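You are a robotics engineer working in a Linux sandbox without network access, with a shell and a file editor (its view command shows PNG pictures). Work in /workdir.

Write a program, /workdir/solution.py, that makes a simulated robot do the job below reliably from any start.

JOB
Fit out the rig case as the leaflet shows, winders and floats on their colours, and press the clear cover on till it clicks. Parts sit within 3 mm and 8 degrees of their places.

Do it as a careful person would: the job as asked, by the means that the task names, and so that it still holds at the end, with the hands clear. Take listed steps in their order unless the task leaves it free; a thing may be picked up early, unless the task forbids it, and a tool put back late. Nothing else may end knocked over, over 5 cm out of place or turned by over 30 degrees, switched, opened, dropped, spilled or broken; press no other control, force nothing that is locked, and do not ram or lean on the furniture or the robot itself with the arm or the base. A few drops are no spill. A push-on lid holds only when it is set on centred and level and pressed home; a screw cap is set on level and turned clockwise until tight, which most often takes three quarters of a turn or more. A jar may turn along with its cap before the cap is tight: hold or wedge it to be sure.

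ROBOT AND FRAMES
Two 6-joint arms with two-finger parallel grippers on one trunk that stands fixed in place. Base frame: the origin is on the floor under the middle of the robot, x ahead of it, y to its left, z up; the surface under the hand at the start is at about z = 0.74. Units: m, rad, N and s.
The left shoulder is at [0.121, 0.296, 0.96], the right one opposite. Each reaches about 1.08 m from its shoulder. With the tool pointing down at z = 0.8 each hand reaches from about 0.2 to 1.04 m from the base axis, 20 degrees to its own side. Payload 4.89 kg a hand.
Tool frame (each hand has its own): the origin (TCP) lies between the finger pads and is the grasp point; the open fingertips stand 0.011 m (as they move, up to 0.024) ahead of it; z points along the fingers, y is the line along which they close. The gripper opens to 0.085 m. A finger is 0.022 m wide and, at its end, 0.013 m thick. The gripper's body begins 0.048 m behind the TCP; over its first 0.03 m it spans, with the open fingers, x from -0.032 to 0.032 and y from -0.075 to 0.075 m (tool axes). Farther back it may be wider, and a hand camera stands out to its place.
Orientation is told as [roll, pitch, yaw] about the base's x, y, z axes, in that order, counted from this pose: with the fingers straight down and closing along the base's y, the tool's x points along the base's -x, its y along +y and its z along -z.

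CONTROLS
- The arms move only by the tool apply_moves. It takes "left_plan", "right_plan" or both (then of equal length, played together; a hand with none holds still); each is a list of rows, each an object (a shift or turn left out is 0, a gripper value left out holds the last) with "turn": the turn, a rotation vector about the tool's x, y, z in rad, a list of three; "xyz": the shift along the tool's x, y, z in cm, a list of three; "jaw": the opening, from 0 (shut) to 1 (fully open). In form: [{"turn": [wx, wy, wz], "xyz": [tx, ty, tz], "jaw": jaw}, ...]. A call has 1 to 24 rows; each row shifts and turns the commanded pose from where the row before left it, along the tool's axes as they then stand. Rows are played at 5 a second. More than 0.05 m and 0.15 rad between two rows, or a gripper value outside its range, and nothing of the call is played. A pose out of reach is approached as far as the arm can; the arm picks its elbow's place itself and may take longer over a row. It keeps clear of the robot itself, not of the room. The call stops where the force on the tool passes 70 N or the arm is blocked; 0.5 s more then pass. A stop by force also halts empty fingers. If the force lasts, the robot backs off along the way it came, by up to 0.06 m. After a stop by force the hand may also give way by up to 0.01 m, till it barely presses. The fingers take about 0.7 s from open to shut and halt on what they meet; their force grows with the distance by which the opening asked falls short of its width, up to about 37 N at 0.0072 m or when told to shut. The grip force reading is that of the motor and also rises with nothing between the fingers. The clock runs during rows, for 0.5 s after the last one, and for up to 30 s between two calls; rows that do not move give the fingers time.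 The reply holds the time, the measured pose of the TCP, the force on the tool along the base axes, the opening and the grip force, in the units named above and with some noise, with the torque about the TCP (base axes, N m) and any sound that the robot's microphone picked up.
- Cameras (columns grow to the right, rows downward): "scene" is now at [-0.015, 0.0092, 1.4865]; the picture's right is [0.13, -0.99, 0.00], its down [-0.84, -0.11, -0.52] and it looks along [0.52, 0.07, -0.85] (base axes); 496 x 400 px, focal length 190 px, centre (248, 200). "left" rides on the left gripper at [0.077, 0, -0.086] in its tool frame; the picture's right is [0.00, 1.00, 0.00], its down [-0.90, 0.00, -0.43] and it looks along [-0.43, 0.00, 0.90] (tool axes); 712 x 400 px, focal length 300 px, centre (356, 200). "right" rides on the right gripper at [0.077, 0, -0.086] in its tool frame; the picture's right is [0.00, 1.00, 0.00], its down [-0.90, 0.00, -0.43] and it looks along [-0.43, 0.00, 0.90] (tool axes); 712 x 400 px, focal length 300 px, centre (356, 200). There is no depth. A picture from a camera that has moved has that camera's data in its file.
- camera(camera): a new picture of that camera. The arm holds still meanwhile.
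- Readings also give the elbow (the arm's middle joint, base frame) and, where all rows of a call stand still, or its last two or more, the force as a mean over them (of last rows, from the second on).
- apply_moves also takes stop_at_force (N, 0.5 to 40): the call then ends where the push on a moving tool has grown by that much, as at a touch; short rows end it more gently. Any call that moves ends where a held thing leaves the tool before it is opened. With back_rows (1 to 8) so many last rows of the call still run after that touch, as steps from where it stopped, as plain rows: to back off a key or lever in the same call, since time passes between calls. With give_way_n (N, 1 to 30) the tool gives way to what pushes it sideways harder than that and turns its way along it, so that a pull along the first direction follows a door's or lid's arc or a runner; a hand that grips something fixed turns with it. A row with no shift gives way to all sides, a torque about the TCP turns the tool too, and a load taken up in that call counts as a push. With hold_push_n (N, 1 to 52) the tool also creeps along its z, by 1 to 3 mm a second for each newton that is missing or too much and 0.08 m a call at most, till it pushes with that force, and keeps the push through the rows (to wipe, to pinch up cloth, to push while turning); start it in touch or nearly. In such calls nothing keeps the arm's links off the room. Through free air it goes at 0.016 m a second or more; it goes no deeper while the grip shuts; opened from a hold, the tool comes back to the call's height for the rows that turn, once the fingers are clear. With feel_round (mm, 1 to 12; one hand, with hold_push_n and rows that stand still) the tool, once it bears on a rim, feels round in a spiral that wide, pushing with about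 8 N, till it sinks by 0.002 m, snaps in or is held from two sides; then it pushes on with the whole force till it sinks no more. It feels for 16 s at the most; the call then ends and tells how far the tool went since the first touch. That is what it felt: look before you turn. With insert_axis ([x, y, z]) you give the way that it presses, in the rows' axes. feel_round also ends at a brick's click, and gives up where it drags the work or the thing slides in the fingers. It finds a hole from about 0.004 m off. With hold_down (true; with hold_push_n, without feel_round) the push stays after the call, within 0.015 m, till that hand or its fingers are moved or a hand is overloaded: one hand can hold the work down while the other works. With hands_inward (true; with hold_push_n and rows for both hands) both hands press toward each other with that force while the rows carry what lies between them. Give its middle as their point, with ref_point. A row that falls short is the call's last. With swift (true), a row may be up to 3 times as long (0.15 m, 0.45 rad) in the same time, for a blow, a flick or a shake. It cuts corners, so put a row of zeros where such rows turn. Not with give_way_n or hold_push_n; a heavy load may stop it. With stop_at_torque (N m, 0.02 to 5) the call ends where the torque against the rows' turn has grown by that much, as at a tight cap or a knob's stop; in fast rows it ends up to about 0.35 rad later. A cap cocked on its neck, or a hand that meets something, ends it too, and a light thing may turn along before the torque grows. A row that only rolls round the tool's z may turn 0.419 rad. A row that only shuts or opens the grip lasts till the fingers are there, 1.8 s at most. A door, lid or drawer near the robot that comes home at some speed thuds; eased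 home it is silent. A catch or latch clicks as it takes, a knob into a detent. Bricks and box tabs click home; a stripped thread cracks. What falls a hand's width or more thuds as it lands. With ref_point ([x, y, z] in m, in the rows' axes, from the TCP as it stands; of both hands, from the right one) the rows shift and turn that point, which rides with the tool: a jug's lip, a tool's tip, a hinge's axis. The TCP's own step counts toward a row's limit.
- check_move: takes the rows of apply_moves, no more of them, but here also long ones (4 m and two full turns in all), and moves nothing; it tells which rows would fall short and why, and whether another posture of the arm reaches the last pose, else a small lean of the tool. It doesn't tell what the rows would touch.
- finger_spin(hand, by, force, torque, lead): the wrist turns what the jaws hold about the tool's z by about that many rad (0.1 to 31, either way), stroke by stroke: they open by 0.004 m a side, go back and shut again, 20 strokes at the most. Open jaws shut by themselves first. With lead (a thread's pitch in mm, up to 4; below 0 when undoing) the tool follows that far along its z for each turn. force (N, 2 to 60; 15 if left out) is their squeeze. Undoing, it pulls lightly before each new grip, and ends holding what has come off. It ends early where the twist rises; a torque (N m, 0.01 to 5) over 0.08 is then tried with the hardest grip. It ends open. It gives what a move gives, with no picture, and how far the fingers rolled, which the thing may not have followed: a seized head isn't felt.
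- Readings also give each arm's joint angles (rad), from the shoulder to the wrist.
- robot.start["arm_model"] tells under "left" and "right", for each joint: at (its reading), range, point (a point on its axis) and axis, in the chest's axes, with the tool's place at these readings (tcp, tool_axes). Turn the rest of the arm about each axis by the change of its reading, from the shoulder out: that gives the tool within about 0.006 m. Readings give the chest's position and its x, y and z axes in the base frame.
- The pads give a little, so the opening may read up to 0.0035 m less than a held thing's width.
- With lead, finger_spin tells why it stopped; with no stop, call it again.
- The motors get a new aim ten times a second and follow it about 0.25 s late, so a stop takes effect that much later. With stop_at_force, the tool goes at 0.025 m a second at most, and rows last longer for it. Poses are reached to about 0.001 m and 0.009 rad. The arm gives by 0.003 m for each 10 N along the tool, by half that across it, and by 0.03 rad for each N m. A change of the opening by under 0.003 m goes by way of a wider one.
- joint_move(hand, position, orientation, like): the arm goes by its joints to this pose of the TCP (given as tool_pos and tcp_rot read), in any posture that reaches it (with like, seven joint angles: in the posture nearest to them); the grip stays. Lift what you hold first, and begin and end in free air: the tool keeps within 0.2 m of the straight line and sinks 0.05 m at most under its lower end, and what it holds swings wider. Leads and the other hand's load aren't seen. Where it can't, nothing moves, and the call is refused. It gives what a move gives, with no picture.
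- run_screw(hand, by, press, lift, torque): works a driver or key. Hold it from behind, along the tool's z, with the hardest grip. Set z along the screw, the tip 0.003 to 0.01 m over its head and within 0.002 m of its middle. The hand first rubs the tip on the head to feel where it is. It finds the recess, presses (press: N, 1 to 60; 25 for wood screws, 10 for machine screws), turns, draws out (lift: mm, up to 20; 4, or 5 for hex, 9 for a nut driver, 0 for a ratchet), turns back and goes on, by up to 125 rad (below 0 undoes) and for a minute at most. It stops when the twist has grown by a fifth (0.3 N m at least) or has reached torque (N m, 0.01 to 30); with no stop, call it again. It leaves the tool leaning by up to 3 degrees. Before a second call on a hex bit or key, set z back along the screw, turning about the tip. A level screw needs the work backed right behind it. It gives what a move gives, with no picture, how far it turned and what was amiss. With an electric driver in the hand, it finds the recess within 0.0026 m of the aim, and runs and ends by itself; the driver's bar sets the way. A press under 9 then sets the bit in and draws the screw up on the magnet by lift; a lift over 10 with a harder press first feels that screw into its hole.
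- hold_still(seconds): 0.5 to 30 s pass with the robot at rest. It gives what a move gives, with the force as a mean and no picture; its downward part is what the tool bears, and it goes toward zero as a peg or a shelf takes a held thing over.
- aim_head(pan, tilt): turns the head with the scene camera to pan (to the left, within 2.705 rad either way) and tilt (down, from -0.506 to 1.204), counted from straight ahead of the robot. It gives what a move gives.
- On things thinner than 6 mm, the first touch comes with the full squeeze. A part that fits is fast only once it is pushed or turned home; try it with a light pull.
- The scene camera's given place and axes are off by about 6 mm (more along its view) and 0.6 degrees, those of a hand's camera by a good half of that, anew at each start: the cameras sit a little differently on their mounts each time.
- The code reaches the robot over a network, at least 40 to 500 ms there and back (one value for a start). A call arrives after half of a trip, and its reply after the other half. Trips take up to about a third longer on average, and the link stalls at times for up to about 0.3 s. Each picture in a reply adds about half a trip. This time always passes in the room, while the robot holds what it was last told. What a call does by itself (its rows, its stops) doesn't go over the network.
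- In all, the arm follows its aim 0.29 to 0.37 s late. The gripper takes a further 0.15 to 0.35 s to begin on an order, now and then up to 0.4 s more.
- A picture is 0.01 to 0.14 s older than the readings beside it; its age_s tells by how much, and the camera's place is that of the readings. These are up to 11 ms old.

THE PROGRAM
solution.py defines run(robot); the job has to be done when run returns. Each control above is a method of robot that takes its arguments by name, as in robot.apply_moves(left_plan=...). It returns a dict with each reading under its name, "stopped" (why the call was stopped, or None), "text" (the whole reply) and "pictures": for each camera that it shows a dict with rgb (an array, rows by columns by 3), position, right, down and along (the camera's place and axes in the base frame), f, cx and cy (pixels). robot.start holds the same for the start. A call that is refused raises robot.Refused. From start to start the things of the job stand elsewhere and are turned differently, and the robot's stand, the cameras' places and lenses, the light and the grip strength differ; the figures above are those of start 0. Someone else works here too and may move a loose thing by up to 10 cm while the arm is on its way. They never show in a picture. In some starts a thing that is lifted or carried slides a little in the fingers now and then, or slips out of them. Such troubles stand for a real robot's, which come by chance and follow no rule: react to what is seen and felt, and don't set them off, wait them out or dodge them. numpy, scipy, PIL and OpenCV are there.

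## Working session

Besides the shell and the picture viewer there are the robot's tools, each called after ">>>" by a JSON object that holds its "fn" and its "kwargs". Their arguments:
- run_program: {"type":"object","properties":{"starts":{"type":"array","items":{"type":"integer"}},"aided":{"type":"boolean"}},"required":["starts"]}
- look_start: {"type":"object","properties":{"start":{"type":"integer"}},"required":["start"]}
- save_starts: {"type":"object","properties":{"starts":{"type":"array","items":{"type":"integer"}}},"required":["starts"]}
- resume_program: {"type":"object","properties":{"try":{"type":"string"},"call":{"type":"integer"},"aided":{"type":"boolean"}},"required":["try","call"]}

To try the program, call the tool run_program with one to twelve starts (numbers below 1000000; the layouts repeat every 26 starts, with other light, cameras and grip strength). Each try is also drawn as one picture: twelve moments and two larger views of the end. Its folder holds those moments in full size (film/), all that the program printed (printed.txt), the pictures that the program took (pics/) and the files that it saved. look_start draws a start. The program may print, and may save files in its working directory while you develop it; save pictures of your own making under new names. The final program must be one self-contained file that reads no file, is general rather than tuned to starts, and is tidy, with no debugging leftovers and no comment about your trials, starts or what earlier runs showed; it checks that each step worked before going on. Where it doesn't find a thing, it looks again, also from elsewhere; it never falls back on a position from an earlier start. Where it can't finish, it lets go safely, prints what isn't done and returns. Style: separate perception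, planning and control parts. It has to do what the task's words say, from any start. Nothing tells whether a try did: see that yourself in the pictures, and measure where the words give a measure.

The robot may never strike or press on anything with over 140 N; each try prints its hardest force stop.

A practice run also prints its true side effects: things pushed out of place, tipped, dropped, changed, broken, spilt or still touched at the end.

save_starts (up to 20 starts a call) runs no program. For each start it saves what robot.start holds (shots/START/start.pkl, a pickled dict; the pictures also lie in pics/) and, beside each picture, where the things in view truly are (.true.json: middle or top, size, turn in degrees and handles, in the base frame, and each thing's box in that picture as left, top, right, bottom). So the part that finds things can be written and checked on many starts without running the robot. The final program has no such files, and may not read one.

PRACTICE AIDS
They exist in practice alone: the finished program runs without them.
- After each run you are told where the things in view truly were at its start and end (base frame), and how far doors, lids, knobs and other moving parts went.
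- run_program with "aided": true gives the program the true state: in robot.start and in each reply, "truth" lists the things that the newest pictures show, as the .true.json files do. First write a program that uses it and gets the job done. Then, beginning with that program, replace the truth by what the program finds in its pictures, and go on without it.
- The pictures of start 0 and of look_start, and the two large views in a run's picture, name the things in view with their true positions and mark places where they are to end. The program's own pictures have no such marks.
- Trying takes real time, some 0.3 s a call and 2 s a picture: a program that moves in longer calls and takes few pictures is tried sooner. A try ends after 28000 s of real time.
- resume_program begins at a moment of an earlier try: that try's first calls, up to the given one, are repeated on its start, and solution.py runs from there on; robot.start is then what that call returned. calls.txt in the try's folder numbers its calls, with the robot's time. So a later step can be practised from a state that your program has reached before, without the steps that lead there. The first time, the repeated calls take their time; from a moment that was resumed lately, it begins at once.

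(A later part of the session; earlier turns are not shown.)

```bash
cd /workdir && grep -n "medium sinker" runs/024_start173/log.txt | head -60 | cut -c1-190
```

```text
18:  [72] survey medium sinker 0.00 at [158.8 311.5 749. ] tilt 90.0 yaw 94.0 | err [-384.2  474.5   -0. ] true tilt 90 yaw -136.0
126:  [334] rival medium sinker 0.29 at [265.2  72.8 769. ] tilt 0.0 yaw 10.5 | err [-277.8  235.8   20. ] true tilt 90 yaw -136.0
138:  [358] examine medium sinker none
139:  [367] sighted medium sinker 0.50 at [155.7 443.3 749. ] tilt 90.0 yaw 104.5 | err [-387.3  606.3   -0. ] true tilt 90 yaw -136.0
140:  [367] examine medium sinker none
141:  [367] sighted medium sinker 0.48 at [155.7 394.7 749. ] tilt 90.0 yaw 101.0 | err [-387.3  557.7    0. ] true tilt 90 yaw -136.0
142:  [367] examine medium sinker none
143:  [367] sighted medium sinker 0.48 at [155.7 393.9 749. ] tilt 90.0 yaw 92.1 | err [-387.3  556.9    0. ] true tilt 90 yaw -136.0
144:  [367] examine medium sinker none
145:  [389] sighted medium sinker 0.54 at [ 159.  -208.8  749. ] tilt 90.0 yaw 9.2 | err [-384.   -45.8   -0. ] true tilt 90 yaw -136.0
146:  [395] examine medium sinker none
147:  [395] sighted medium sinker 0.51 at [158.3 264.8 749. ] tilt 90.0 yaw 105.5 | err [-384.7  427.8   -0. ] true tilt 90 yaw -136.0
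148:  [410] examine medium sinker none
149:  [410] sighted medium sinker 0.51 at [158.4 176.7 749. ] tilt 90.0 yaw 94.4 | err [-384.6  339.7    0. ] true tilt 90 yaw -136.0
150:  [416] examine medium sinker none
151:  [430] sighted medium sinker 0.50 at [ 542.  -161.5  749. ] tilt 90.0 yaw -45.8 | err [-1.   1.5 -0. ] true tilt 90 yaw -136.0
153:  [436] examine medium sinker 0.56 at [ 542.9 -162.4  749. ] tilt 90.0 yaw -55.0 | err [-0.1  0.6 -0. ] true tilt 90 yaw -136.0
156:  [442] confirm medium sinker 0.42 at [ 542.6 -162.2  749. ] tilt 90.0 yaw -59.0 | err [-0.4  0.8 -0. ] true tilt 90 yaw -136.0
158:  [445] gripped medium sinker 0.00 at [ 542.7 -162.5  749. ] tilt 90.0 yaw -45.4 | err [-0.3  0.5 -0. ] true tilt 90 yaw -135.0
161:  [458] examine medium sinker 0.75 at [ 460.7 -109.3  758. ] tilt 90.1 yaw 124.6 | err [ 0.7 -0.3  0. ] true tilt 90 yaw -90.0
163:  [464] confirm medium sinker 0.56 at [ 460.8 -109.   758. ] tilt 90.1 yaw 126.6 | err [0.8 0.  0. ] true tilt 90 yaw -90.0
165:  [467] gripped medium sinker 0.00 at [ 460.7 -109.5  758. ] tilt 90.1 yaw -179.1 | err [0.7 0.5 0. ] true tilt 90 yaw -90.0
167:  [480] examine medium sinker 0.71 at [ 459.9 -109.5  765.7] tilt 4.7 yaw 22.3 | err [ 0.9  0.5 -3.3] true tilt 0 yaw -19.0
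169:  [486] confirm medium sinker 0.61 at [ 460.2 -109.6  765.7] tilt 4.7 yaw 0.2 | err [ 1.2  0.4 -3.3] true tilt 0 yaw -19.0
171:  [489] gripped medium sinker 0.00 at [ 459.9 -109.6  765.7] tilt 4.7 yaw 22.3 | err [ 0.9  0.4 -3.3] true tilt 1 yaw -19.0
172:  [492] held medium sinker 0.00 at [ 587.6 -247.3  852. ] tilt 0.3 yaw -11.3 | err [ 0.6 -0.3 -3. ] true tilt 4 yaw -52.0
174:  [495] held medium sinker 0.00 at [ 586.4 -247.5  786.1] tilt 0.2 yaw -11.3 | err [ 0.4  0.5 -2.9] true tilt 4 yaw -52.0
181:  [516] examine medium sinker 0.44 at [ 584.6 -247.5  765. ] tilt 155.7 yaw -133.3 | err [-0.4 -0.5 -0. ] true tilt 0 yaw -48.0
182:medium sinker: it isn't in its place
184:  [522] examine medium sinker 0.42 at [ 584.7 -247.2  765.5] tilt 154.5 yaw -108.5 | err [-0.3 -0.2  0.5] true tilt 0 yaw -48.0
186:  [528] confirm medium sinker 0.16 at [ 584.4 -247.2  765.5] tilt 154.5 yaw -98.7 | err [-0.6 -0.2  0.5] true tilt 0 yaw -48.0
187:medium sinker: it isn't where it was
189:  [534] examine medium sinker 0.46 at [ 584.4 -247.5  765.1] tilt 156.1 yaw -113.1 | err [-0.6 -0.5  0.1] true tilt 0 yaw -48.0
190:medium sinker: the fingers can't get at it
192:  [540] examine medium sinker none
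193:  [549] sighted medium sinker 0.24 at [ 431.5 -189.   749. ] tilt 90.0 yaw 178.7 | err [-153.5   58.   -16. ] true tilt 0 yaw -48.0
194:  [549] sighted medium sinker 0.18 at [ 440.5 -231.2  760. ] tilt 0.0 yaw -0.5 | err [-144.5   15.8   -5. ] true tilt 0 yaw -48.0
195:  [561] sighted medium sinker 0.29 at [ 715.  -344.8  754. ] tilt 90.0 yaw 106.9 | err [130.  -97.8 -11. ] true tilt 0 yaw -48.0
196:  [561] sighted medium sinker 0.24 at [337.4 -93.7 749. ] tilt 90.0 yaw 136.8 | err [-247.6  153.3  -16. ] true tilt 0 yaw -48.0
197:  [561] sighted medium sinker 0.23 at [ 382.5 -141.   749. ] tilt 90.0 yaw -170.7 | err [-202.5  106.   -16. ] true tilt 0 yaw -48.0
198:  [583] sighted medium sinker 0.53 at [158.7 287.3 749. ] tilt 90.0 yaw -108.1 | err [-426.3  534.3  -16. ] true tilt 0 yaw -48.0
199:  [591] examine medium sinker none
200:  [591] sighted medium sinker 0.52 at [158.8 168.2 749. ] tilt 90.0 yaw 97.0 | err [-426.2  415.2  -16. ] true tilt 0 yaw -48.0
201:  [597] examine medium sinker none
202:  [597] sighted medium sinker 0.51 at [ 159. -129.  749.] tilt 90.0 yaw -99.0 | err [-426.  118.  -16.] true tilt 0 yaw -48.0
203:  [606] examine medium sinker none
205:  [618] sighted medium sinker 0.43 at [ 618.6 -273.1  765.9] tilt 15.4 yaw 44.9 | err [ 33.6 -26.1   0.9] true tilt 0 yaw -48.0
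207:  [624] examine medium sinker 0.55 at [ 615.6 -273.5  764.1] tilt 158.9 yaw -176.4 | err [ 30.6 -26.5  -0.9] true tilt 0 yaw -48.0
208:medium sinker: the fingers can't get at it
210:  [630] examine medium sinker none
211:  [653] sighted medium sinker 0.26 at [ 713.6 -343.4  754. ] tilt 90.0 yaw -113.6 | err [128.6 -96.4 -11. ] true tilt 0 yaw -48.0
212:  [653] sighted medium sinker 0.22 at [ 382.2 -139.9  749. ] tilt 90.0 yaw -107.6 | err [-202.8  107.1  -16. ] true tilt 0 yaw -48.0
213:  [653] sighted medium sinker 0.21 at [340.8 -96.4 749. ] tilt 90.0 yaw 126.6 | err [-244.2  150.6  -16. ] true tilt 0 yaw -48.0
214:  [675] sighted medium sinker 0.56 at [158.2 279.6 749. ] tilt 90.0 yaw 85.5 | err [-426.8  526.6  -16. ] true tilt 0 yaw -48.0
215:  [683] examine medium sinker none
216:  [683] sighted medium sinker 0.55 at [ 158.8 -207.1  749. ] tilt 90.0 yaw -102.5 | err [-426.2   39.9  -16. ] true tilt 0 yaw -48.0
217:  [689] examine medium sinker none
218:  [689] sighted medium sinker 0.52 at [158.5 229.3 749. ] tilt 90.0 yaw 98.3 | err [-426.5  476.3  -16. ] true tilt 0 yaw -48.0
219:  [695] examine medium sinker none
221:  [707] sighted medium sinker 0.40 at [ 622.3 -271.4  772.6] tilt 37.3 yaw 6.3 | err [ 37.3 -24.4   7.6] true tilt 0 yaw -48.0
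```

```bash
cd /workdir && sed -n 165,190p runs/024_start173/log.txt | cut -c1-190; cat dev/t_pics.py; cat dev/dump.py; grep -n camera runs/024_start173/calls.txt | awk '$1>490 && $1<540' | tr '\n' ' '
```

```text
  [467] gripped medium sinker 0.00 at [ 460.7 -109.5  758. ] tilt 90.1 yaw -179.1 | err [0.7 0.5 0. ] true tilt 90 yaw -90.0
   set down False [-0.43 -0.05  0.31]
  [480] examine medium sinker 0.71 at [ 459.9 -109.5  765.7] tilt 4.7 yaw 22.3 | err [ 0.9  0.5 -3.3] true tilt 0 yaw -19.0
   plan right 3.5 0.0 refused 0
  [486] confirm medium sinker 0.61 at [ 460.2 -109.6  765.7] tilt 4.7 yaw 0.2 | err [ 1.2  0.4 -3.3] true tilt 0 yaw -19.0
   width 0.0183 0.018000000000000002 39.0
  [489] gripped medium sinker 0.00 at [ 459.9 -109.6  765.7] tilt 4.7 yaw 22.3 | err [ 0.9  0.4 -3.3] true tilt 1 yaw -19.0
  [492] held medium sinker 0.00 at [ 587.6 -247.3  852. ] tilt 0.3 yaw -11.3 | err [ 0.6 -0.3 -3. ] true tilt 4 yaw -52.0
  [493] case case 0.95 at [ 653.3 -256.1  740. ] tilt 0.0 yaw -41.4 | err [ -0.7  -0.1 -12. ] true tilt 0 yaw -41.0
  [495] held medium sinker 0.00 at [ 586.4 -247.5  786.1] tilt 0.2 yaw -11.3 | err [ 0.4  0.5 -2.9] true tilt 4 yaw -52.0
  [496] case case 0.60 at [ 653.2 -255.8  740. ] tilt 0.0 yaw -41.3 | err [ -0.8   0.2 -12. ] true tilt 0 yaw -41.0
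   thread False [0. 0. 0.] [ 0.17 -0.1   5.5 ] [-0.4  0.6 -0.6]
   thread False [ 0.9  -0.79  0.  ] [ 0.17 -0.01  6.9 ] [ 0.3 -0.4 -1.1]
   thread False [0.79 0.9  0.  ] [ 0.08 -0.1   6.8 ] [-0.7 -0.2 -1. ]
  [510] case case 0.92 at [ 652.2 -256.2  740. ] tilt 0.0 yaw -41.3 | err [ -0.8  -0.2 -12. ] true tilt 0 yaw -41.0
  [516] case case 0.77 at [ 652.5 -256.4  740. ] tilt 0.0 yaw -41.3 | err [ -0.5  -0.4 -12. ] true tilt 0 yaw -41.0
  [516] examine medium sinker 0.44 at [ 584.6 -247.5  765. ] tilt 155.7 yaw -133.3 | err [-0.4 -0.5 -0. ] true tilt 0 yaw -48.0
medium sinker: it isn't in its place
  [522] case case 0.79 at [ 652.3 -255.9  740. ] tilt 0.0 yaw -41.3 | err [ -0.7   0.1 -12. ] true tilt 0 yaw -41.0
  [522] examine medium sinker 0.42 at [ 584.7 -247.2  765.5] tilt 154.5 yaw -108.5 | err [-0.3 -0.2  0.5] true tilt 0 yaw -48.0
   plan right 14.5 5.4 refused 0
  [528] confirm medium sinker 0.16 at [ 584.4 -247.2  765.5] tilt 154.5 yaw -98.7 | err [-0.6 -0.2  0.5] true tilt 0 yaw -48.0
medium sinker: it isn't where it was
  [534] case case 0.77 at [ 652.4 -256.1  740. ] tilt 0.0 yaw -41.3 | err [ -0.6  -0.1 -12. ] true tilt 0 yaw -41.0
  [534] examine medium sinker 0.46 at [ 584.4 -247.5  765.1] tilt 156.1 yaw -113.1 | err [-0.6 -0.5  0.1] true tilt 0 yaw -48.0
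medium sinker: the fingers can't get at it
# t_pics.py RUN i,j,k x y z [r zoom]: crops round a point
exec(open('/workdir/dev/rp.py').read())
run=sys.argv[1]; L=load_log(run); cams=cams_of(run); p=np.array([float(a) for a in sys.argv[3:6]])
r=int(sys.argv[6]) if len(sys.argv)>6 else 70; z=int(sys.argv[7]) if len(sys.argv)>7 else 2
ims=[]
for i in map(int,sys.argv[2].split(',')):
    i=shots(L,0,i)[-1]; im=np.ascontiguousarray(crop(view_at(L,i,cams),p,r,z)).astype(np.uint8); cv2.putText(im,str(i),(2,14),0,0.5,(255,255,0)); ims.append(im)
from PIL import Image
Image.fromarray(np.hstack(ims)).save('/workdir/v/a.png')
# dump.py RUN : replay with the run's own solution and pickle every examine's views and scene
import sys,os,glob,pickle,copy
run=sys.argv[1]; d=glob.glob(f'/workdir/runs/{run}*')[0]; src=open(sys.argv[2]).read()
_rp=open('/workdir/dev/rp.py').read(); os.chdir(d); _RUN=run
exec(src); exec(_rp[_rp.index('def load_log'):_rp.index('_w=open')]); exec(_rp[_rp.index('class Done'):_rp.index('def reading')])
def plain(sc):
    f=lambda p: p and (p.p,p.R)
    return dict(case=f(sc.case),board=f(sc.board),leaflet=f(sc.leaflet),poses={k:f(v) for k,v in sc.poses.items()},seats={k:f(v) for k,v in sc.seats.items()},seated=set(sc.seated))
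out=[]; _fc=Scene.fit_closely
def fc(self,name,views,guess):
    r=_fc(self,name,views,guess); out.append(dict(i=_T['n'],name=name,scene=plain(self),guess=(guess.p,guess.R),got=(r[0],r[1] and (r[1].p,r[1].R)),truth=_truth.get(name))); return r
Scene.fit_closely=fc
print=lambda *a,**k:None
job,L=replay(_RUN)
pickle.dump(dict(ex=out,cams={h:(c.camera.mount.p,c.camera.mount.R,c.camera.gains) for h,c in job.hands.items()}),open(f'/workdir/dev/ex_{_RUN}.pk','wb'))
sys.stdout.write(f'{_RUN} {len(out)} {_T["n"]} of {len(L)}\n')
49:49 67.1 s camera 52:52 69.3 s camera 493:493 788.1 s camera 496:496 793.6 s camera 510:510 813.0 s camera 513:513 815.5 s camera 516:516 819.5 s camera 519:519 824.9 s camera 522:522 828.9 s camera 528:528 863.2 s camera 531:531 867.8 s camera 534:534 871.9 s camera 537:537 905.9 s camera 
```

```bash
cd /workdir && time python3 dev/dump.py 024_start173 dev/sol_024.py; python3 dev/t_pics.py 024_start173 510,513,516,519,522 0.585 -0.248 0.765 40 4; cp v/a.png v/b.png;  python3 dev/t_pics.py 024_start173 56,60,64,67,70 0.158 0.31 0.749 110 1
```

```text
Still running in the background as job /tmp/bash_jobs.1000/946111705780 (pid 18284).
```

```bash
cd /workdir && cat src/e2_grasps.py src/f_hand.py
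```

```text
# ---------------------------------------------------------------- planning: grips and transfers

PAD = 11 * MM
STEEPEST = np.radians(58)
CHANGE_OF_HANDS = 2.0
STROKE = 0.02
MEETING_PLACES = [(x, y, TABLE + 0.16) for x in (0.42, 0.5) for y in (0.0, -0.12, 0.12)]


class Grip:
    """A way to hold a thing: the tool's pose in the thing's frame, and the width between the pads.

    Made from the middle of the fingertips, the way the fingers point and the line they close on.
    With feel, the fingertips go up to that much deeper, down to what the thing lies on."""

    def __init__(self, tips, along, closing, width, cost=0.0, feel=0.0):
        along = unit(along)
        self.tool = Pose(np.subtract(tips, fingertip_lead(width) * along),
                         np.column_stack([np.cross(closing, along), closing, along]))
        self.width, self.cost, self.feel = width, cost, feel


def slanted_grips(shape):
    """Grips across a round thing that also serve where its axis is level."""
    radius, half = shape.size[0] / 2, shape.size[2] / 2
    for degrees, cost in ((45, 2.0), (38, 2.5), (52, 2.5), (33, 3.0), (57, 3.0),
                          (90, 3.0), (75, 3.5), (105, 3.5), (120, 4.0)):
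        sine, cosine = np.sin(np.radians(degrees)), np.cos(np.radians(degrees))
        for low, extra in ((2 * MM, 0.0), (4.5 * MM, 2.0)):
            across = min(radius - low - PAD * abs(cosine), max(PAD * cosine, 6 * MM))
            height = -2 * MM if shape.kind == "float" else low - half + PAD * sine
            if degrees >= 75:
                height = {"float": 4 * MM, "sinker": -5 * MM}.get(shape.kind, 0.0) - 6 * MM * cosine
            for side in (1, -1):
                yield Grip([across, 0, height], [sine, 0, -cosine], [0, side, 0], 2 * radius, cost + extra)


@functools.cache
def rough_grips(shape):
    """Further grips across or along a round thing, good enough to lay it elsewhere."""
    width, length = shape.size[::2]
    widest = {"float": [5 * MM], "sinker": [4 * MM - length / 2, length / 2 - 16 * MM]}.get(shape.kind, [0.0])
    grips = []
    for depth, aside, side in itertools.product((8, 5, 2.5), (0, 4, -4, 8, -8), (1, -1)):
        cost = 3 + 12 / depth + abs(aside) / 3
        grips.append(Grip([depth * MM, aside * MM, 0], [1, 0, 0], side * UP, length, cost + 1.5))
        for slant, height in itertools.product(np.radians(np.arange(30, 181, 15)), widest):
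            tips = height * UP + turn([0, -slant, 0]) @ [aside * MM, 0, -depth * MM]
            grips.append(Grip(tips, [np.sin(slant), 0, -np.cos(slant)], [0, side, 0], width, cost))
    return sorted(grips, key=lambda grip: grip.cost)


def top_grips(name):
    """Grips from above on a standing thing; on a round one they may lean a little."""
    shape = SHAPES[name]
    top, width = shape.size[2] / 2, 15.7 * MM if name == "cover" else shape.size[1]
    heights = {"divider": [top - 18 * MM, top - 12 * MM], "cover": [top - 14 * MM], "tub": [4 * MM, 7 * MM],
               "sinker": top - np.array([23, 20, 16.8]) * MM, "float": [-3 * MM, 0]}[shape.kind]
    shifts = {"long divider": (0, 20, -20, 40, -40, 70, -70), "short divider": (0, 10, -10, 18, -18)}.get(name, (0,))
    leans = (0, 0.15, -0.15) if name == "cover" else (0, 0.2, -0.2, 0.4, -0.4)
    for (rank, height), shift, lean in itertools.product(enumerate(heights), shifts, leans):
        yield Grip([(shift + 8 * lean) * MM, 0, height + 2 * MM * abs(lean)], [np.sin(lean), 0, -np.cos(lean)],
                   [0, 1, 0], width, 1.5 * rank + abs(shift) / 15 + 2 * abs(lean))


def edge_grips(shape, pose):
    """Grips on the edges of a divider that lies at this pose: from straight above, or square to its face."""
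    length, thickness, height = shape.size / MM
    sections = [(block(0, thickness, -height / 2, height / 2, shift), pose.R[:, 0], abs(shift) / 50)
                for shift in (0, 12, -12, 24, -24, 50, -50, 75, -75, 100, -100) if abs(shift) < length / 2]
    if shape.size[0] < FULL_OPENING:
        sections += [(block(length, thickness, shift - 8, shift + 8), pose.axis, abs(shift) / 10) for shift in (0, 12, -12)]
    for (corners, edge, cost), side, clear in itertools.product(sections, (1, -1), (1.2, 2.7)):
        points, edge = pose.outward(corners), unit(edge * [1, 1, 0])
        level = np.cross(UP, edge)
        sloping = unit(np.cross(pose.R[:, 1] * np.sign(pose.R[2, 1]), edge))
        closings = [level, sloping] if angle_between(level, sloping) > 0.03 else [level]
        for closing, lean in itertools.product(closings, (0, 0.25, -0.25, 0.45, -0.45, 0.7, -0.7)):
            up, middle = np.cross(edge, closing), points.mean(0)
            tips = middle + (((points - middle) @ up).min() + clear * MM) * up
            tips += PAD * np.sign(lean) * (np.cos(lean) * edge + np.sin(lean) * up)
            along = np.sin(lean) * edge - np.cos(lean) * up
            yield Grip(pose.inward(tips), along @ pose.R, side * closing @ pose.R, np.ptp(points @ closing),
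                       cost + clear + 10 * abs(lean), feel=6 * MM)


@functools.cache
def grips_of(name):
    shape = SHAPES[name]
    grips = list(slanted_grips(shape)) if shape.round else []
    if shape.kind == "winder":
        grips += [Grip([-height * MM, 0, 0], [1, 0, 0], UP, shape.size[2], cost)
                  for height, cost in ((5, 0), (10, 1.5), (14, 3))]
    else:
        grips += top_grips(name)
    return sorted(grips, key=lambda grip: grip.cost)


def likenesses(shape):
    """The turns that leave a thing looking the same."""
    count = 24 if shape.round else 2
    turns = list(yawed(np.arange(count) * 2 * np.pi / count))
    if shape.kind in ("winder", "divider"):
        turns += [axes @ turn([np.pi, 0, 0]) for axes in turns]
    return [Pose(R=axes) for axes in turns]


def plumbed(shape, pose):
    """The same pose of a round thing, with its x pointing as far down as it can."""
    if not shape.round or abs(pose.axis[2]) > 0.995:
        return pose
    across = unit(np.cross(UP, pose.axis))
    return Pose(pose.p, np.column_stack([np.cross(across, pose.axis), across, pose.axis]))


def hands_clear(tool, width, other, other_width):
    """Whether two hands at these poses, opened round things of these widths, stay clear of each other."""
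    points = other.inward(tool.outward(hand_surface(round(width / MM) + 18)))[:, None]
    boxes = np.vstack([finger_boxes(other_width + 18 * MM), HAND_BODY])
    return not ((points > boxes[:, 0] - 3 * MM) & (points < boxes[:, 1] + 3 * MM)).all(2).any()


def meeting_axes(giving, taking, side):
    """How to turn a thing so that two tools' axes, given in its frame, lean alike, the second from this side."""
    down, across = unit(giving + taking), unit(giving - taking)
    return np.column_stack([-UP, [0, side, 0], [side, 0, 0]]) @ np.array([down, across, np.cross(down, across)])


class Stance:
    """Where the tool stands to take or leave a thing, and how far the fingers open there."""

    def __init__(self, thing, tool, opening, joints, cost):
        self.thing, self.tool, self.opening, self.joints, self.cost = thing, tool, opening, joints, cost


class Transfer:
    """One hand's way of taking a thing and leaving it elsewhere, or else back at home.

    Where it is left to the other hand, that hand's transfer follows."""

    def __init__(self, hand, grip, take, leave, home=None, follows=None):
        self.hand, self.grip, self.take, self.leave = hand, grip, take, leave
        self.home, self.follows = home or take, follows
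        self.cost = grip.cost + take.cost + leave.cost + 0.1 * abs(take.joints[5] - leave.joints[5])


class Planner:
    """Plans how the hands can move one thing among all the others."""

    TAKE_GAPS, LEAVE_GAPS = (9, 6, 4, 2.5), (4, 2.5, 1.5)

    def __init__(self, arms, scene, name, without=()):
        self.arms, self.scene, self.name, self.shape = arms, scene, name, SHAPES[name]
        self.terrain = Terrain(obstacles(scene, [name, *without]))
        self.refused = []

    def doubt(self, hand, tool):
        """The cost of being like poses that the robot has found out of reach."""
        alike = [other for name, other in self.refused if name == hand
                 and np.linalg.norm(other.p - tool.p) < 0.02 and angle_between(other.axis, tool.axis) < 0.15]
        return sum(np.inf if angle_between(other.R[:, 0], tool.R[:, 0]) < 0.4 else 2.0 for other in alike)

    def stances(self, hand, grip, poses, gaps):
        """The free and reachable stances for this grip with the thing like any of these poses, best first."""
        things = [plumbed(self.shape, pose) @ likeness for pose in poses for likeness in likenesses(self.shape)]
        return self.stances_at(hand, grip, things, gaps)

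    def stances_at(self, hand, grip, things, gaps):
        arm, terrain, width = self.arms[hand], self.terrain, round(grip.width / MM)
        pairs = [(thing, thing @ grip.tool) for thing in things]
        pairs = [(thing, tool) for thing, tool in pairs if -tool.axis[2] > np.cos(STEEPEST)
                 and abs(tool.R[2, 1]) < 0.8 and terrain.room(tool.outward(hand_surface(width)))]
        if not pairs:
            return []
        joints, room = arm.inverse([tool for _, tool in pairs] + [tool.shifted(0.09 * UP) for _, tool in pairs])
        joints, slack = joints[:len(pairs)], np.minimum(*np.split(room, 2))
        found = []
        for (thing, tool), q, free, clear in zip(pairs, joints, slack, terrain.clears_wrist(arm.forward(joints)[2])):
            if free < 0.04 or not clear:
                continue
            rooms = [(terrain.room(tool.outward(hand_surface(round(width + 2 * gap)))), gap) for gap in gaps]
            cost, gap = min((4 / margin + 6 / gap if margin else np.inf, gap) for margin, gap in rooms)
            cost += 3 * angle_between(tool.axis, -UP) + 10 * max(0, 0.3 - free) + 0.15 * abs(q[5]) + self.doubt(hand, tool)
            if np.isfinite(cost):
                found.append(Stance(thing, tool, min(grip.width + 2 * gap * MM, FULL_OPENING), q, cost))
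        return sorted(found, key=lambda stance: stance.cost)

    def transfer(self, start, goals, grips=None):
        """The best way to bring the thing from one pose to any of the goals, or None."""
        best, least = None, np.inf
        for grip in grips or grips_of(self.name):
            for rank, hand in enumerate(self.arms):
                if grip.cost + CHANGE_OF_HANDS * rank + 3.5 > least:
                    break
                takes = self.stances(hand, grip, [start], self.TAKE_GAPS)
                leaves = self.stances(hand, grip, goals, self.LEAVE_GAPS) if takes else []
                for take, leave in itertools.product(takes[:8], leaves[:8]):
                    transfer = Transfer(hand, grip, take, leave)
                    if transfer.cost + CHANGE_OF_HANDS * rank < least:
                        best, least = transfer, transfer.cost + CHANGE_OF_HANDS * rank
        return best

    def grips_at(self, pose):
        lies = self.shape.kind == "divider" and abs(pose.R[2, 1]) > 0.7
        return grips_of(self.name) + (list(edge_grips(self.shape, pose)) if lies else [])

    def handover(self, start, seat):
        """A way for one hand to take a divider and pass it to the other, which brings it to the seat; or None."""
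        def options(pose, gaps):
            return [(grip.cost + stance.cost, hand, grip, stance) for hand in self.arms for grip in self.grips_at(pose)
                    for stance in self.stances(hand, grip, [pose], gaps)[:1]]

        pairs = itertools.product(options(start, self.TAKE_GAPS), options(seat, self.LEAVE_GAPS))
        for (_, giver, first, take), (_, taker, second, leave) in sorted(pairs, key=lambda pair: pair[0][0] + pair[1][0]):
            for likeness in likenesses(self.shape) if giver != taker else []:
                taking = likeness @ second.tool
                if not (0.7 < angle_between(first.tool.axis, taking.axis) < 1.7
                        and hands_clear(first.tool, first.width, taking, second.width)):
                    continue
                axes = meeting_axes(first.tool.axis, taking.axis, np.sign(self.arms[taker].foot[1]))
                meetings = [Pose(place, axes) for place in MEETING_PLACES
                            if self.terrain.room(Pose(place, axes).outward(self.shape.points))]
                for give in self.stances_at(giver, first, meetings, (6,)):
                    for receive in self.stances_at(taker, second, [give.thing @ likeness], (9,)):
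                        homes = self.stances(taker, second, [self.scene.board @ Pose(HOLDERS[self.name])], self.LEAVE_GAPS)
                        return Transfer(giver, first, take, give,
                                        follows=Transfer(taker, second, receive, leave, (homes + [leave])[0]))
        return None

    def free_spots(self, near):
        """Points on the flat of the board or table with room all round, the handiest first."""
        scene = self.scene
        grid = floor_grid(*WORK_AREA, 0, 0.01).reshape(-1, 3)
        grid = grid[scene.inland(grid) > 0.03]
        grid = grid[[not scene.in_case(point) for point in grid]]
        grid[:, 2] = self.terrain.level(self.terrain.heights, grid)
        radii = np.arange(3, 60, 3) * MM
        rings = self.terrain.level(self.terrain.heights, grid[:, None, None] + np.multiply.outer(radii, circle(72)))
        steps = rings - grid[:, None, None, 2]
        blocked = (steps > MM).any(2) | ((steps < -MM).any(2) & (radii < self.shape.size[0] / 2 + 8 * MM))
        room = np.where(blocked.any(1), radii[blocked.argmax(1)], radii[-1])
        cost = np.linalg.norm((grid - near)[:, :2], axis=1) - 8 * room
        usable = (grid[:, 2] < BOARD_TOP + MM) & (room > self.shape.size[0] / 2 + 10 * MM)
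        spots = []
        for spot in grid[usable][np.argsort(cost[usable])]:
            if all(np.linalg.norm(spot - other) > 0.05 for other in spots):
                spots.append(spot)
        return spots

    def standing_at(self, spot):
        axes = upright(self.shape)
        yaws = np.arange(8) * np.pi / 8 if self.shape.kind == "winder" else [0.0]
        return [Pose(spot + self.shape.depth(axes) * UP, yawed(yaw) @ axes) for yaw in yaws]

    def lying_at(self, spot):
        """Poses on this spot in which the thing lies so that it can be stood up there."""
        attitudes = [np.eye(3)] if self.shape.kind == "winder" else lying(6, 2 * np.pi)
        poses = [Pose(spot + self.shape.depth(axes) * UP, axes) for axes in attitudes]
        return [pose for pose in poses if self.transfer(pose, self.standing_at(spot))]

    def free_grips(self, start, grips):
        """Those of the grips by which a hand can take the thing from this pose."""
        return (grip for grip in grips if any(self.stances(hand, grip, [start], self.TAKE_GAPS) for hand in self.arms))

    def can_take(self, start):
        rough = rough_grips(self.shape) if self.shape.round else []
        return any(self.free_grips(start, self.grips_at(start) + rough))

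    def stopover(self, start, seat, shunned=None):
        """A way to stand the thing, or else to lay it, on a free spot on the way to its seat; or None."""
        spots = [spot for spot in self.free_spots((start.p + seat.p) / 2)[:12]
                 if (shunned is None or np.linalg.norm(spot - shunned) > 0.1)
                 and self.transfer(self.standing_at(spot)[0], [seat])]
        for grips in (grips_of(self.name), rough_grips(self.shape)):
            grips = list(itertools.islice(self.free_grips(start, grips), 40))
            for poses_at in (self.standing_at, self.lying_at) if grips else ():
                ways = filter(None, (self.transfer(start, poses_at(spot), grips) for spot in spots))
                found = [(way.cost + 0.5 * rank, way) for rank, way in enumerate(itertools.islice(ways, 3))]
                if found:
                    return min(found, key=lambda pair: pair[0])[1]
        return None

    def drag(self, start):
        """A way to roll or slide a lying thing off what hems it in, under the shut fingertips; or None."""
        terrain, points = self.terrain, start.outward(self.shape.points)
        low, high = points[:, 2].min(), points[:, 2].max()
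        if high - low > self.shape.size.min() + 9 * MM:
            return None
        gaps, ways = terrain.gaps(low + 4 * MM), []
        for way in circle(16):
            room = [min(terrain.cells(gaps, points + share * STROKE * way).min(), 25) for share in (0, 0.5, 1, 1.5)]
            ahead = start.p + STROKE * way[None]
            if (min(room[1:3]) > room[0] - 1 and np.mean(room[1:]) > room[0] + 2 and self.scene.inland(ahead)[0] > -0.032
                    and terrain.level(terrain.heights, ahead)[0] > low - 4 * MM):
                ways.append((-np.mean(room[1:]), way))
        top, grip = points[points[:, 2] > high - 0.7 * MM].mean(0), Grip(np.zeros(3), -UP, [0, 1, 0], 0.0)
        for (_, way), behind, hand in itertools.product(sorted(ways, key=lambda pair: pair[0]), (4 * MM, 0, -4 * MM), self.arms):
            things = [Pose(top - behind * way, axes) for axes in yawed(np.arange(12) * np.pi / 6)]
            for take in self.stances_at(hand, grip, things, (0.4,)):
                for leave in self.stances_at(hand, grip, [take.thing.shifted(STROKE * way)], (0.4,)):
                    return Transfer(hand, grip, take, leave)
        return None


# ---------------------------------------------------------------- control: one hand

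TRAVEL_HEIGHT = TABLE + 0.092
MOST_ROWS = 24


class Setback(Exception):
    """A step didn't work out; the job looks again and goes on from what it finds.

    It may name the hand and the tool pose that didn't serve."""

    def __init__(self, why, hand=None, tool=None):
        super().__init__(why)
        self.hand, self.tool = hand, tool


class Shortfall(Setback):
    """The arm didn't get as far as it was told to."""


class Obstruction(Setback):
    """The fingers met something that wasn't known to be there."""


class NoClick(Setback):
    """The cover was pressed on and didn't snap."""


def rows_through(start, poses):
    """The rows that lead the tool from the start through these poses."""
    steps = [a.inverse() @ b for a, b in zip([start] + poses, poses)]
    return [{"xyz": (100 * step.p).tolist(), "turn": turn_vector(step.R).tolist()} for step in steps]


def straight(start, shift, step):
    count = max(1, int(np.ceil(np.linalg.norm(shift) / step)))
    return [start.shifted(shift * (k + 1) / count) for k in range(count)]


class Aim:
    """The pose that the robot is told to hold. The arm misses it a little, so it is estimated (Kalman)."""

    def __init__(self, tool):
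        self.pose, self.spread = tool, np.diag([1 * MM] * 3 + [0.003] * 3) ** 2

    def move(self, pose):
        """Rows are relative, so an error in the turn carries over into the place."""
        carry = np.eye(6)
        carry[:3, 3:] = np.cross(pose.p - self.pose.p, np.eye(3))
        self.pose = pose
        self.spread = carry @ self.spread @ carry.T + np.diag([0.05 * MM] * 3 + [1e-4] * 3) ** 2

    def halt(self, tool, way):
        """A touch ended a straight move along this way where the tool now is."""
        self.move(self.pose.shifted(way * np.dot(tool.p - self.pose.p, way)))
        self.spread[:3, :3] += np.outer(way, way) * MM ** 2

    def observe(self, tool, scatter):
        miss = self.pose.step_to(tool)
        if np.linalg.norm(miss[:3]) > 6 * MM or np.linalg.norm(miss[3:]) > 0.03:
            self.spread = self.spread + np.diag([5 * MM] * 3 + [0.02] * 3) ** 2
        gain = self.spread @ np.linalg.inv(self.spread + np.diag([scatter] * 3 + [0.0025] * 3) ** 2)
        self.pose = self.pose.nudged(gain @ miss)
        self.spread = self.spread - gain @ self.spread


class Hand:
    """An arm with its gripper and camera. The hands share one dict of the latest readings."""

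    def __init__(self, robot, name, readings):
        self.robot, self.name, self.readings = robot, name, readings
        chest = Pose(readings["chest position"], np.array(readings["chest axes"]).T)
        self.arm = Kinematics(readings["arm_model"][name], chest)
        self.camera = Camera(readings["pictures"][name], self.tool)
        self.side = 1 if name == "left" else -1
        self.aim = Aim(self.tool)
        self.load, self.load_width = np.zeros((0, 3)), 0.0
        self.skyline = Terrain([])
        self.sounds = []
        self.parked = False

    def read(self, what):
        return np.array(self.readings[f"{self.name}_{what}"])

    @property
    def tool(self):
        return Pose(self.read("tool_pos"), Rotation.from_euler("xyz", self.read("tcp_rot")).as_matrix() @ TOOL_DOWN)

    @property
    def opening(self):
        return float(self.read("gripper_width"))

    @property
    def holding(self):
        return self.opening > 0.6 * self.load_width > 0

    def look(self):
        return View(self.robot.camera(camera=self.name)["pictures"][self.name], self.camera, self.tool, self.opening)

    def play(self, rows, **options):
        """Play the rows; returns why the robot stopped short, if it did."""
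        self.parked = False
        for first in range(0, len(rows), MOST_ROWS):
            reply = self.robot.apply_moves(**{f"{self.name}_plan": rows[first:first + MOST_ROWS]}, **options)
            self.readings.update(reply)
            self.sounds.append(str(reply.get("heard")))
            if reply["stopped"] or "out of reach" in reply["text"]:
                return reply["stopped"] or "out of reach"
        return None

    def move(self, poses, rest, **options):
        """Lead the tool through the poses; False if a touch that was asked for ended that."""
        start = self.aim.pose
        stopped = self.play(rows_through(start, poses) + [{}] * rest, **options)
        if not stopped:
            self.aim.move(poses[-1])
            self.aim.observe(self.tool, 0.6 * MM + 0.025 * np.linalg.norm(poses[-1].p - ([start] + poses)[-2].p))
        elif "as much as was asked" in stopped:
            self.aim.halt(self.tool, unit(poses[-1].p - start.p))
        else:
            self.aim = Aim(self.tool)
        if self.load_width and (not self.holding or "left the tool" in (stopped or "")):
            raise Setback("it slipped out of the fingers")
        if stopped == "out of reach":
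            raise Shortfall(f"the {self.name} arm fell short of its way")
        if stopped and "as much as was asked" not in stopped:
            raise Setback(f"the {self.name} hand was stopped on its way")
        return not stopped

    def shift(self, step):
        """Make a short move through free air: a shift and a turn."""
        count = int(max(np.linalg.norm(step[:3]) / 0.008, np.linalg.norm(step[3:]) / 0.05)) + 1
        self.move([self.aim.pose.nudged(step * (k + 1) / count) for k in range(count)], 1)

    def line_up(self, goal, tolerance=0.4 * MM):
        """Bring the tool exactly over the goal, going by its readings."""
        for _ in range(3):
            miss = self.tool.step_to(goal) * [1, 1, 0, 1, 1, 1]
            if np.linalg.norm(miss[:3]) < tolerance and abs(miss[5]) < 8 * tolerance and np.linalg.norm(miss[3:]) < 0.015:
                return
            self.shift(miss)

    def lower(self, height, force, step):
        """Go straight down to this height, ever slower; False if a touch ended that."""
        poses, drop = [self.aim.pose], self.aim.pose.p[2] - height
        while drop > 0.1 * MM:
            row = min(drop, np.clip((drop - 0.015) / 4, step, 5 * MM))
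            poses.append(poses[-1].shifted(-row * UP))
            drop -= row
        return len(poses) == 1 or self.move(poses[1:], 0, stop_at_force=force)

    def descend(self, goal, force, step):
        """Go over the goal and down to it; False if a touch ended that."""
        miss = self.aim.pose.step_to(goal) * [1, 1, 0, 1, 1, 1]
        if np.linalg.norm(miss[:3]) > 0.5 * MM or np.linalg.norm(miss[3:]) > 0.005:
            self.shift(miss)
        return self.lower(goal.p[2], force, step)

    def lift(self, height):
        self.shift(np.r_[height * UP, 0, 0, 0])

    def wipe(self, shift, force):
        """Move sideways while pressing down lightly."""
        self.play(rows_through(self.aim.pose, straight(self.aim.pose, shift, 2 * MM)) + [{}], hold_push_n=force)
        self.aim = Aim(self.tool)

    def back_off(self, opening):
        """Open the fingers and draw them back the way they point."""
        self.load, self.load_width = np.zeros((0, 3)), 0.0
        self.set_opening(opening)
        self.move(straight(self.aim.pose, -0.07 * self.tool.axis, 0.012), 0)

    def set_opening(self, opening):
        self.play([{"jaw": float(np.clip(opening / FULL_OPENING, 0, 1))}, {}])

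    def let_go(self, opening):
        self.load, self.load_width = np.zeros((0, 3)), 0.0
        self.set_opening(opening)
        self.rise()

    def raised(self, pose):
        """The pose, lifted if need be till hand and load pass over everything."""
        lowest = pose.outward(np.vstack([hand_corners(0.02), self.load]))[:, 2].min()
        return pose.shifted(max(0.0, TRAVEL_HEIGHT - lowest) * UP)

    def rise(self):
        shift = self.raised(self.aim.pose).p - self.aim.pose.p
        if shift[2] > 3 * MM:
            self.move(straight(self.aim.pose, shift, 0.012), 0)

    def route(self, waypoints):
        """Poses at travel height from where the hand is over each of the waypoints; gently with a load."""
        poses, joints = [self.raised(self.aim.pose)], self.read("joint angles")[self.arm.live]
        step = 0.028 if self.load_width else 0.045
        for waypoint in map(self.raised, waypoints):
            poses += map(self.raised, self.arm.path(poses[-1], joints, waypoint, step))
            joints = self.arm.inverse([waypoint])[0][0]
        return self.vaulted(poses, step)

    def vaulted(self, poses, step):
        """The route, led over the tall things if it comes near them: straight up, across and straight down."""
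        girth = np.vstack([hand_corners(self.opening), self.load, [0, 0, -0.3]])
        lifts = [self.skyline.lift_over(pose.outward(girth)) for pose in poses]
        height = max((pose.p[2] + lift for pose, lift in zip(poses, lifts) if lift > 0), default=0)
        if not height:
            return poses
        high = [pose.shifted(max(0, height - pose.p[2]) * UP) for pose in poses]
        return (poses[:1] + straight(poses[0], high[0].p - poses[0].p, step)
                + high + high[-1:] + straight(high[-1], poses[-1].p - high[-1].p, step))

    def in_reach(self, poses):
        """Whether the robot itself finds these poses within reach, in this order."""
        picked = np.unique(np.linspace(0, len(poses) - 1, MOST_ROWS).round().astype(int))
        rows = rows_through(self.aim.pose, [poses[k] for k in picked])
        try:
            return "every row is in reach" in self.robot.check_move(**{f"{self.name}_plan": rows})["text"]
        except self.robot.Refused:
            return False

    def ways_to(self, goal):
        """Checked routes to over the goal: straight, or else bent away from the robot."""
        if self.arm.inverse([self.raised(goal)])[1][0] < 0.03:
            return
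        middle = (self.tool.p + goal.p) / 2
        detour = Pose([max(middle[0], 0.42), middle[1], max(middle[2], 0.9)], TOOL_DOWN)
        outward = self.tool.shifted([0.1, 0, 0])
        for waypoints in ([goal], [detour, goal], [outward, detour, goal]):
            poses = self.route(waypoints)
            yield poses[1:] if self.in_reach(poses + [goal.shifted([-2 * MM, 0, -3 * MM])]) else None

    def can_reach(self, goal):
        return any(self.ways_to(goal))

    def travel(self, goal):
        """Go up and across to over the goal; False if there is no way."""
        for tried in range(3):
            try:
                self.rise()
                poses = next(filter(None, itertools.islice(self.ways_to(goal), tried, None)), None)
                if poses is not None:
                    self.move(poses, 2)
                return poses is not None
            except Shortfall:
                pass
        return False

    def park(self):
        if not self.parked:
            self.parked = self.travel(Pose([0.4, 0.38 * self.side, 1.4], TOOL_DOWN))
```

```bash
cd /workdir; ps aux | grep python | head; cat /tmp/bash_jobs.1000/946111705780/std*; grep -n "cpu" runs/024_start*/log.txt
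```

```text
agent    18524  0.0  0.0   4320  2636 ?        S    18:48   0:00 grep python
runs/024_start136/log.txt:218: cpu 64
runs/024_start140/log.txt:217: cpu 61
runs/024_start141/log.txt:215: cpu 60
runs/024_start150/log.txt:226: cpu 68
runs/024_start157/log.txt:231: cpu 78
runs/024_start160/log.txt:228: cpu 80
runs/024_start173/log.txt:450: cpu 1476
runs/024_start178/log.txt:304: cpu 220
runs/024_start179/log.txt:256: cpu 99
runs/024_start180/log.txt:224: cpu 84
```

```bash
cd /workdir; ps aux | grep dump | head -2; cat /tmp/bash_jobs.1000/946111705780/std*; cat src/b1_models.py src/b2_shapes.py src/b3_places.py
```

```text
agent    18685  0.0  0.0   4320  2604 ?        S    18:56   0:00 grep dump


# ---------------------------------------------------------------- shapes of the things

TABLE = 0.74
FULL_OPENING = 0.085

# The case, in mm from its middle on the table. Rings are x, y, top and outer radius.
CUPS = np.array([[-93.1, -38, 21.5, 11.15], [-56, -38, 21.5, 13.15], [-15, -38, 21.5, 15.15]])
POSTS = np.array([[50, -38, 19.5, 8.1], [92, -38, 19.5, 8.1]])
TUB_RING = np.array([87, 36, 17.5, 25.2])
RINGS = np.vstack([CUPS, POSTS, TUB_RING])
POCKETS = np.array([[-97.0 + 34 * k, 36] for k in range(5)])
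POCKET_SIDE = (11.5, 20.0, 22.4)
RIM = (119.8, 71.9, 22.7)


def circle(count):
    angles = np.arange(count) * 2 * np.pi / count
    return np.stack([np.cos(angles), np.sin(angles), np.zeros(count)], 1)


def case_edges():
    """Points on the outer top edges of the case's walls, with their outward directions."""
    points, outward = [], []
    for x, y, top, radius in RINGS:
        rays = circle(int(3 * radius) + 8)
        points.append([x, y, top] + radius * rays)
        outward.append(rays)

    def straight(middle, direction, half, spacing):
        along = np.cross(UP, direction)
        points.append(middle + np.outer(np.arange(-half, half + 0.01, spacing), along))
        outward.append(np.tile(direction, (len(points[-1]), 1)))

    for sign in (-1.0, 1.0):
        straight([sign * RIM[0], 0, RIM[2]], [sign, 0, 0], 65, 5)
        straight([0, sign * RIM[1], RIM[2]], [0, sign, 0], 115, 5)
        for x, y in POCKETS:
            straight([x + sign * POCKET_SIDE[0], y, POCKET_SIDE[2]], [sign, 0, 0], 16, 4)
    return np.vstack(points) * MM, np.vstack(outward)


def in_walls(points):
    """Whether any of these points of the case's frame lies within one of its walls."""
    flat, height = points[:, None, :2] / MM, points[:, 2:] / MM
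    across, along = np.moveaxis(np.abs(flat - POCKETS), 2, 0)
    walls = (((np.abs(flat) - RIM[:2]).max(2), RIM[2]),
             (np.where(along < POCKET_SIDE[1], across - POCKET_SIDE[0], 1), POCKET_SIDE[2]),
             (np.linalg.norm(flat - RINGS[:, :2], axis=2) - RINGS[:, 3], RINGS[:, 2]))
    return any(((-2.5 < beyond) & (beyond < 0) & (height < top - 1)).any() for beyond, top in walls)


def box_corners(low, high):
    return np.array(list(itertools.product(*zip(low, high))), float)


def fingertip_lead(opening):
    """How far the fingertips stand ahead of the TCP at this opening."""
    sine = (opening / 2 - 5.2 * MM) / (57.15 * MM)
    return 24.4 * MM - 57.15 * MM * (1 - np.sqrt(1 - sine ** 2))


def finger_boxes(opening):
    """Boxes (low and high corner, tool frame) round both fingers and their links."""
    pad, tip = opening / 2 / MM, fingertip_lead(opening) / MM
    boxes = [((-11, pad, tip - 6), (11, pad + 10, tip)),
             ((-11, pad, tip - 42), (11, pad + 13, tip - 6)),
             ((-18, max(pad - 6, 0), tip - 58), (18, pad + 33, tip - 40)),
             ((-19, 0, -100), (19, max(pad + 33, 66), tip - 54))]
    mirrored = [((a[0], -b[1], a[2]), (b[0], -a[1], b[2])) for a, b in boxes]
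    return np.array(boxes + mirrored) * MM


def lathe(profile):
    """Points on the rings of a profile of (radius, height) in mm."""
    return np.vstack([radius * circle(40) + [0, 0, height] for radius, height in profile]) * MM


def block(length, width, low, high, x=0.0, y=0.0):
    return box_corners((x - length / 2, y - width / 2, low), (x + length / 2, y + width / 2, high)) * MM


def ring(radius, top, x, y):
    return lathe([(radius, 0), (radius, top)]) + [x * MM, y * MM, 0]


def pocket(x, y, floor):
    return [block(23, 40, 0, floor + 18, x, y), block(17, 54, 0, floor + 12, x, y)]


class Shape:
    """A thing's form round its middle: convex pieces, each with the paints that it shows.

    Round things have their axis along z, long ones their length along x."""

    def __init__(self, kind, size, pieces):
        self.kind, self.pieces = kind, pieces
        self.size = np.array(size) * MM
        self.points = np.vstack([points for points, _ in pieces])
        self.reach = np.linalg.norm(self.points, axis=1).max()
        self.round = kind in ("winder", "tub", "sinker", "float")

    def depth(self, axes):
        """How far it reaches below its middle when turned like this."""
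        return -(self.points @ axes[2]).min()


def winder(colour):
    profile = [(25.2, -8), (26, -7.2), (26, 7.2), (25.2, 8)]
    return Shape("winder", (52, 52, 16), [(lathe(profile), (colour, "line"))])


def sinker(diameter):
    radius, half = diameter / 2, 11 + diameter / 2
    profile = [(radius - 1, -half), (radius, 1 - half), (radius, half - 14), (2.5, half - 5)]
    return Shape("sinker", (diameter, diameter, 2 * half), [(lathe(profile), ("lead",))])


def bobber(colour):
    body = [(3, -13), (9, -7.5), (12.4, 1), (12.4, 9), (9, 17.5), (3, 22)]
    return Shape("float", (25, 25, 54), [(lathe(body), (colour,)),
                                         (lathe([(2.5, -27), (2.5, -13)]), ("black",)),
                                         (lathe([(1.5, 22), (1.5, 27)]), ("black",))])


def cover():
    bar = np.vstack([block(88.5, 12, 30.5, 40.5), block(85.5, 15, 30.5, 40.5), block(85.5, 12, 29, 42)])
    posts = [block(10, 13, 16, 29, x) for x in (-38.5, 38.5)]
    return Shape("cover", (247, 151, 84), [(piece, ("black",)) for piece in (bar, *posts)])


def divider(length):
    return Shape("divider", (length, 4, 42), [(block(length, 4, -21, 21), ("white", "pale"))])


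SHAPES = {
    "long divider": divider(231),
    "short divider": divider(65),
    **{f"{colour} winder": winder(colour) for colour in ("red", "orange", "yellow", "green", "blue")},
    "tub": Shape("tub", (42, 42, 34), [(lathe([(21, 10), (21, 17)]), ("blue",)),
                                       (lathe([(20, -17), (20, 10)]), ("white", "pale"))]),
    "small sinker": sinker(14),
    "medium sinker": sinker(18),
    "large sinker": sinker(22),
    "orange float": bobber("orange"),
    "white float": bobber("white"),
    "cover": cover(),
}
BOARD = Shape("board", (340, 280, 9), [(block(340, 280, 0, 9), ("wood",))])
BOARD_TOP = TABLE + 9 * MM
HOLDERS = {"long divider": (0.0, 0.02, 0.03), "short divider": (-0.07, -0.105, 0.03)}
LEAFLET_WIDTH, LEAFLET_DEPTH, LEAFLET_HEIGHT = 0.42, 0.19, 0.265

BOARD_BODIES = ([BOARD.points] + [body for x in (-110, -55, 0, 55, 110) for body in pocket(x, 95, 9)]
                + [ring(8.5, 24, x, -40) for x in (-65, 130)]
                + [ring(radius, 17.5, x, -40) for x, radius in ((-130, 13.5), (0, 11.5), (65, 15.5))]
                + [block(10, 14, 0, 26, x, y) for x, y in ((-97, -105), (-43, -105), (-98, 20), (98, 20))])
CASE_FLOOR = 5
CASE_BLOCK = block(247, 151, 0, 23)
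CASE_BODIES = ([block(247, 151, 0, CASE_FLOOR)]
               + [block(6.5, 151, 0, 23, x=x) for x in (-120.2, 120.2)]
               + [block(247, 6.5, 0, 23, y=y) for y in (-72.2, 72.2)]
               + [block(8, 11, 0, 23, x=x) for x in (-113, 113)]
               + [block(11, 8, 0, 23, 18, y) for y in (-65, -7)]
               + [body for x, y in POCKETS for body in pocket(x, y, CASE_FLOOR)]
               + [ring(radius, top, x, y) for x, y, top, radius in RINGS])
COVER_BLOCK = block(247, 151, -42, 20)
COVER_LEDGE = 12
WINDER_COLOURS = ("red", "orange", "yellow", "green", "blue")
FLOAT_COLOURS = ("orange", "white")
SINKERS = ("small sinker", "medium sinker", "large sinker")

# How far each kind goes down into its holder, and how far short of the bottom the fingers must leave it.
SEAT_DEPTH = {"divider": 17.7 * MM, "winder": 17.4 * MM, "tub": 12.5 * MM, "sinker": 16.5 * MM,
              "float": 14.5 * MM, "cover": 10.7 * MM}
SHORT_FALL = {"small sinker": 7.5 * MM, "medium sinker": 3.5 * MM}


def upright(shape):
    """The axes of a thing that stands as it does in the case."""
    return turn([0, np.pi / 2, 0]) if shape.kind == "winder" else np.eye(3)


def bulk(name):
    """Points round all of a thing, also where it is clear."""
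    return np.vstack([COVER_BLOCK, SHAPES[name].points]) if name == "cover" else SHAPES[name].points


def seats(pocket_colours, post_colours):
    """Each thing's place in the case, given the colours of the pockets and posts in their order."""
    spots = {"long divider": (0, 0), "short divider": (18, -35.5), "tub": TUB_RING[:2], "cover": (0, 0),
             **dict(zip(SINKERS, CUPS[:, :2])),
             **{f"{colour} winder": spot for colour, spot in zip(pocket_colours, POCKETS)},
             **{f"{colour} float": spot for colour, spot in zip(post_colours, POSTS[:, :2])}}
    places = {}
    for name, spot in spots.items():
        shape = SHAPES[name]
        axes = yawed(np.pi / 2) if name == "short divider" else upright(shape)
        height = shape.size[2] / 2 + COVER_LEDGE * MM if name == "cover" else shape.depth(axes) + CASE_FLOOR * MM
        places[name] = Pose([*np.multiply(spot, MM), height], axes)
    return places
```

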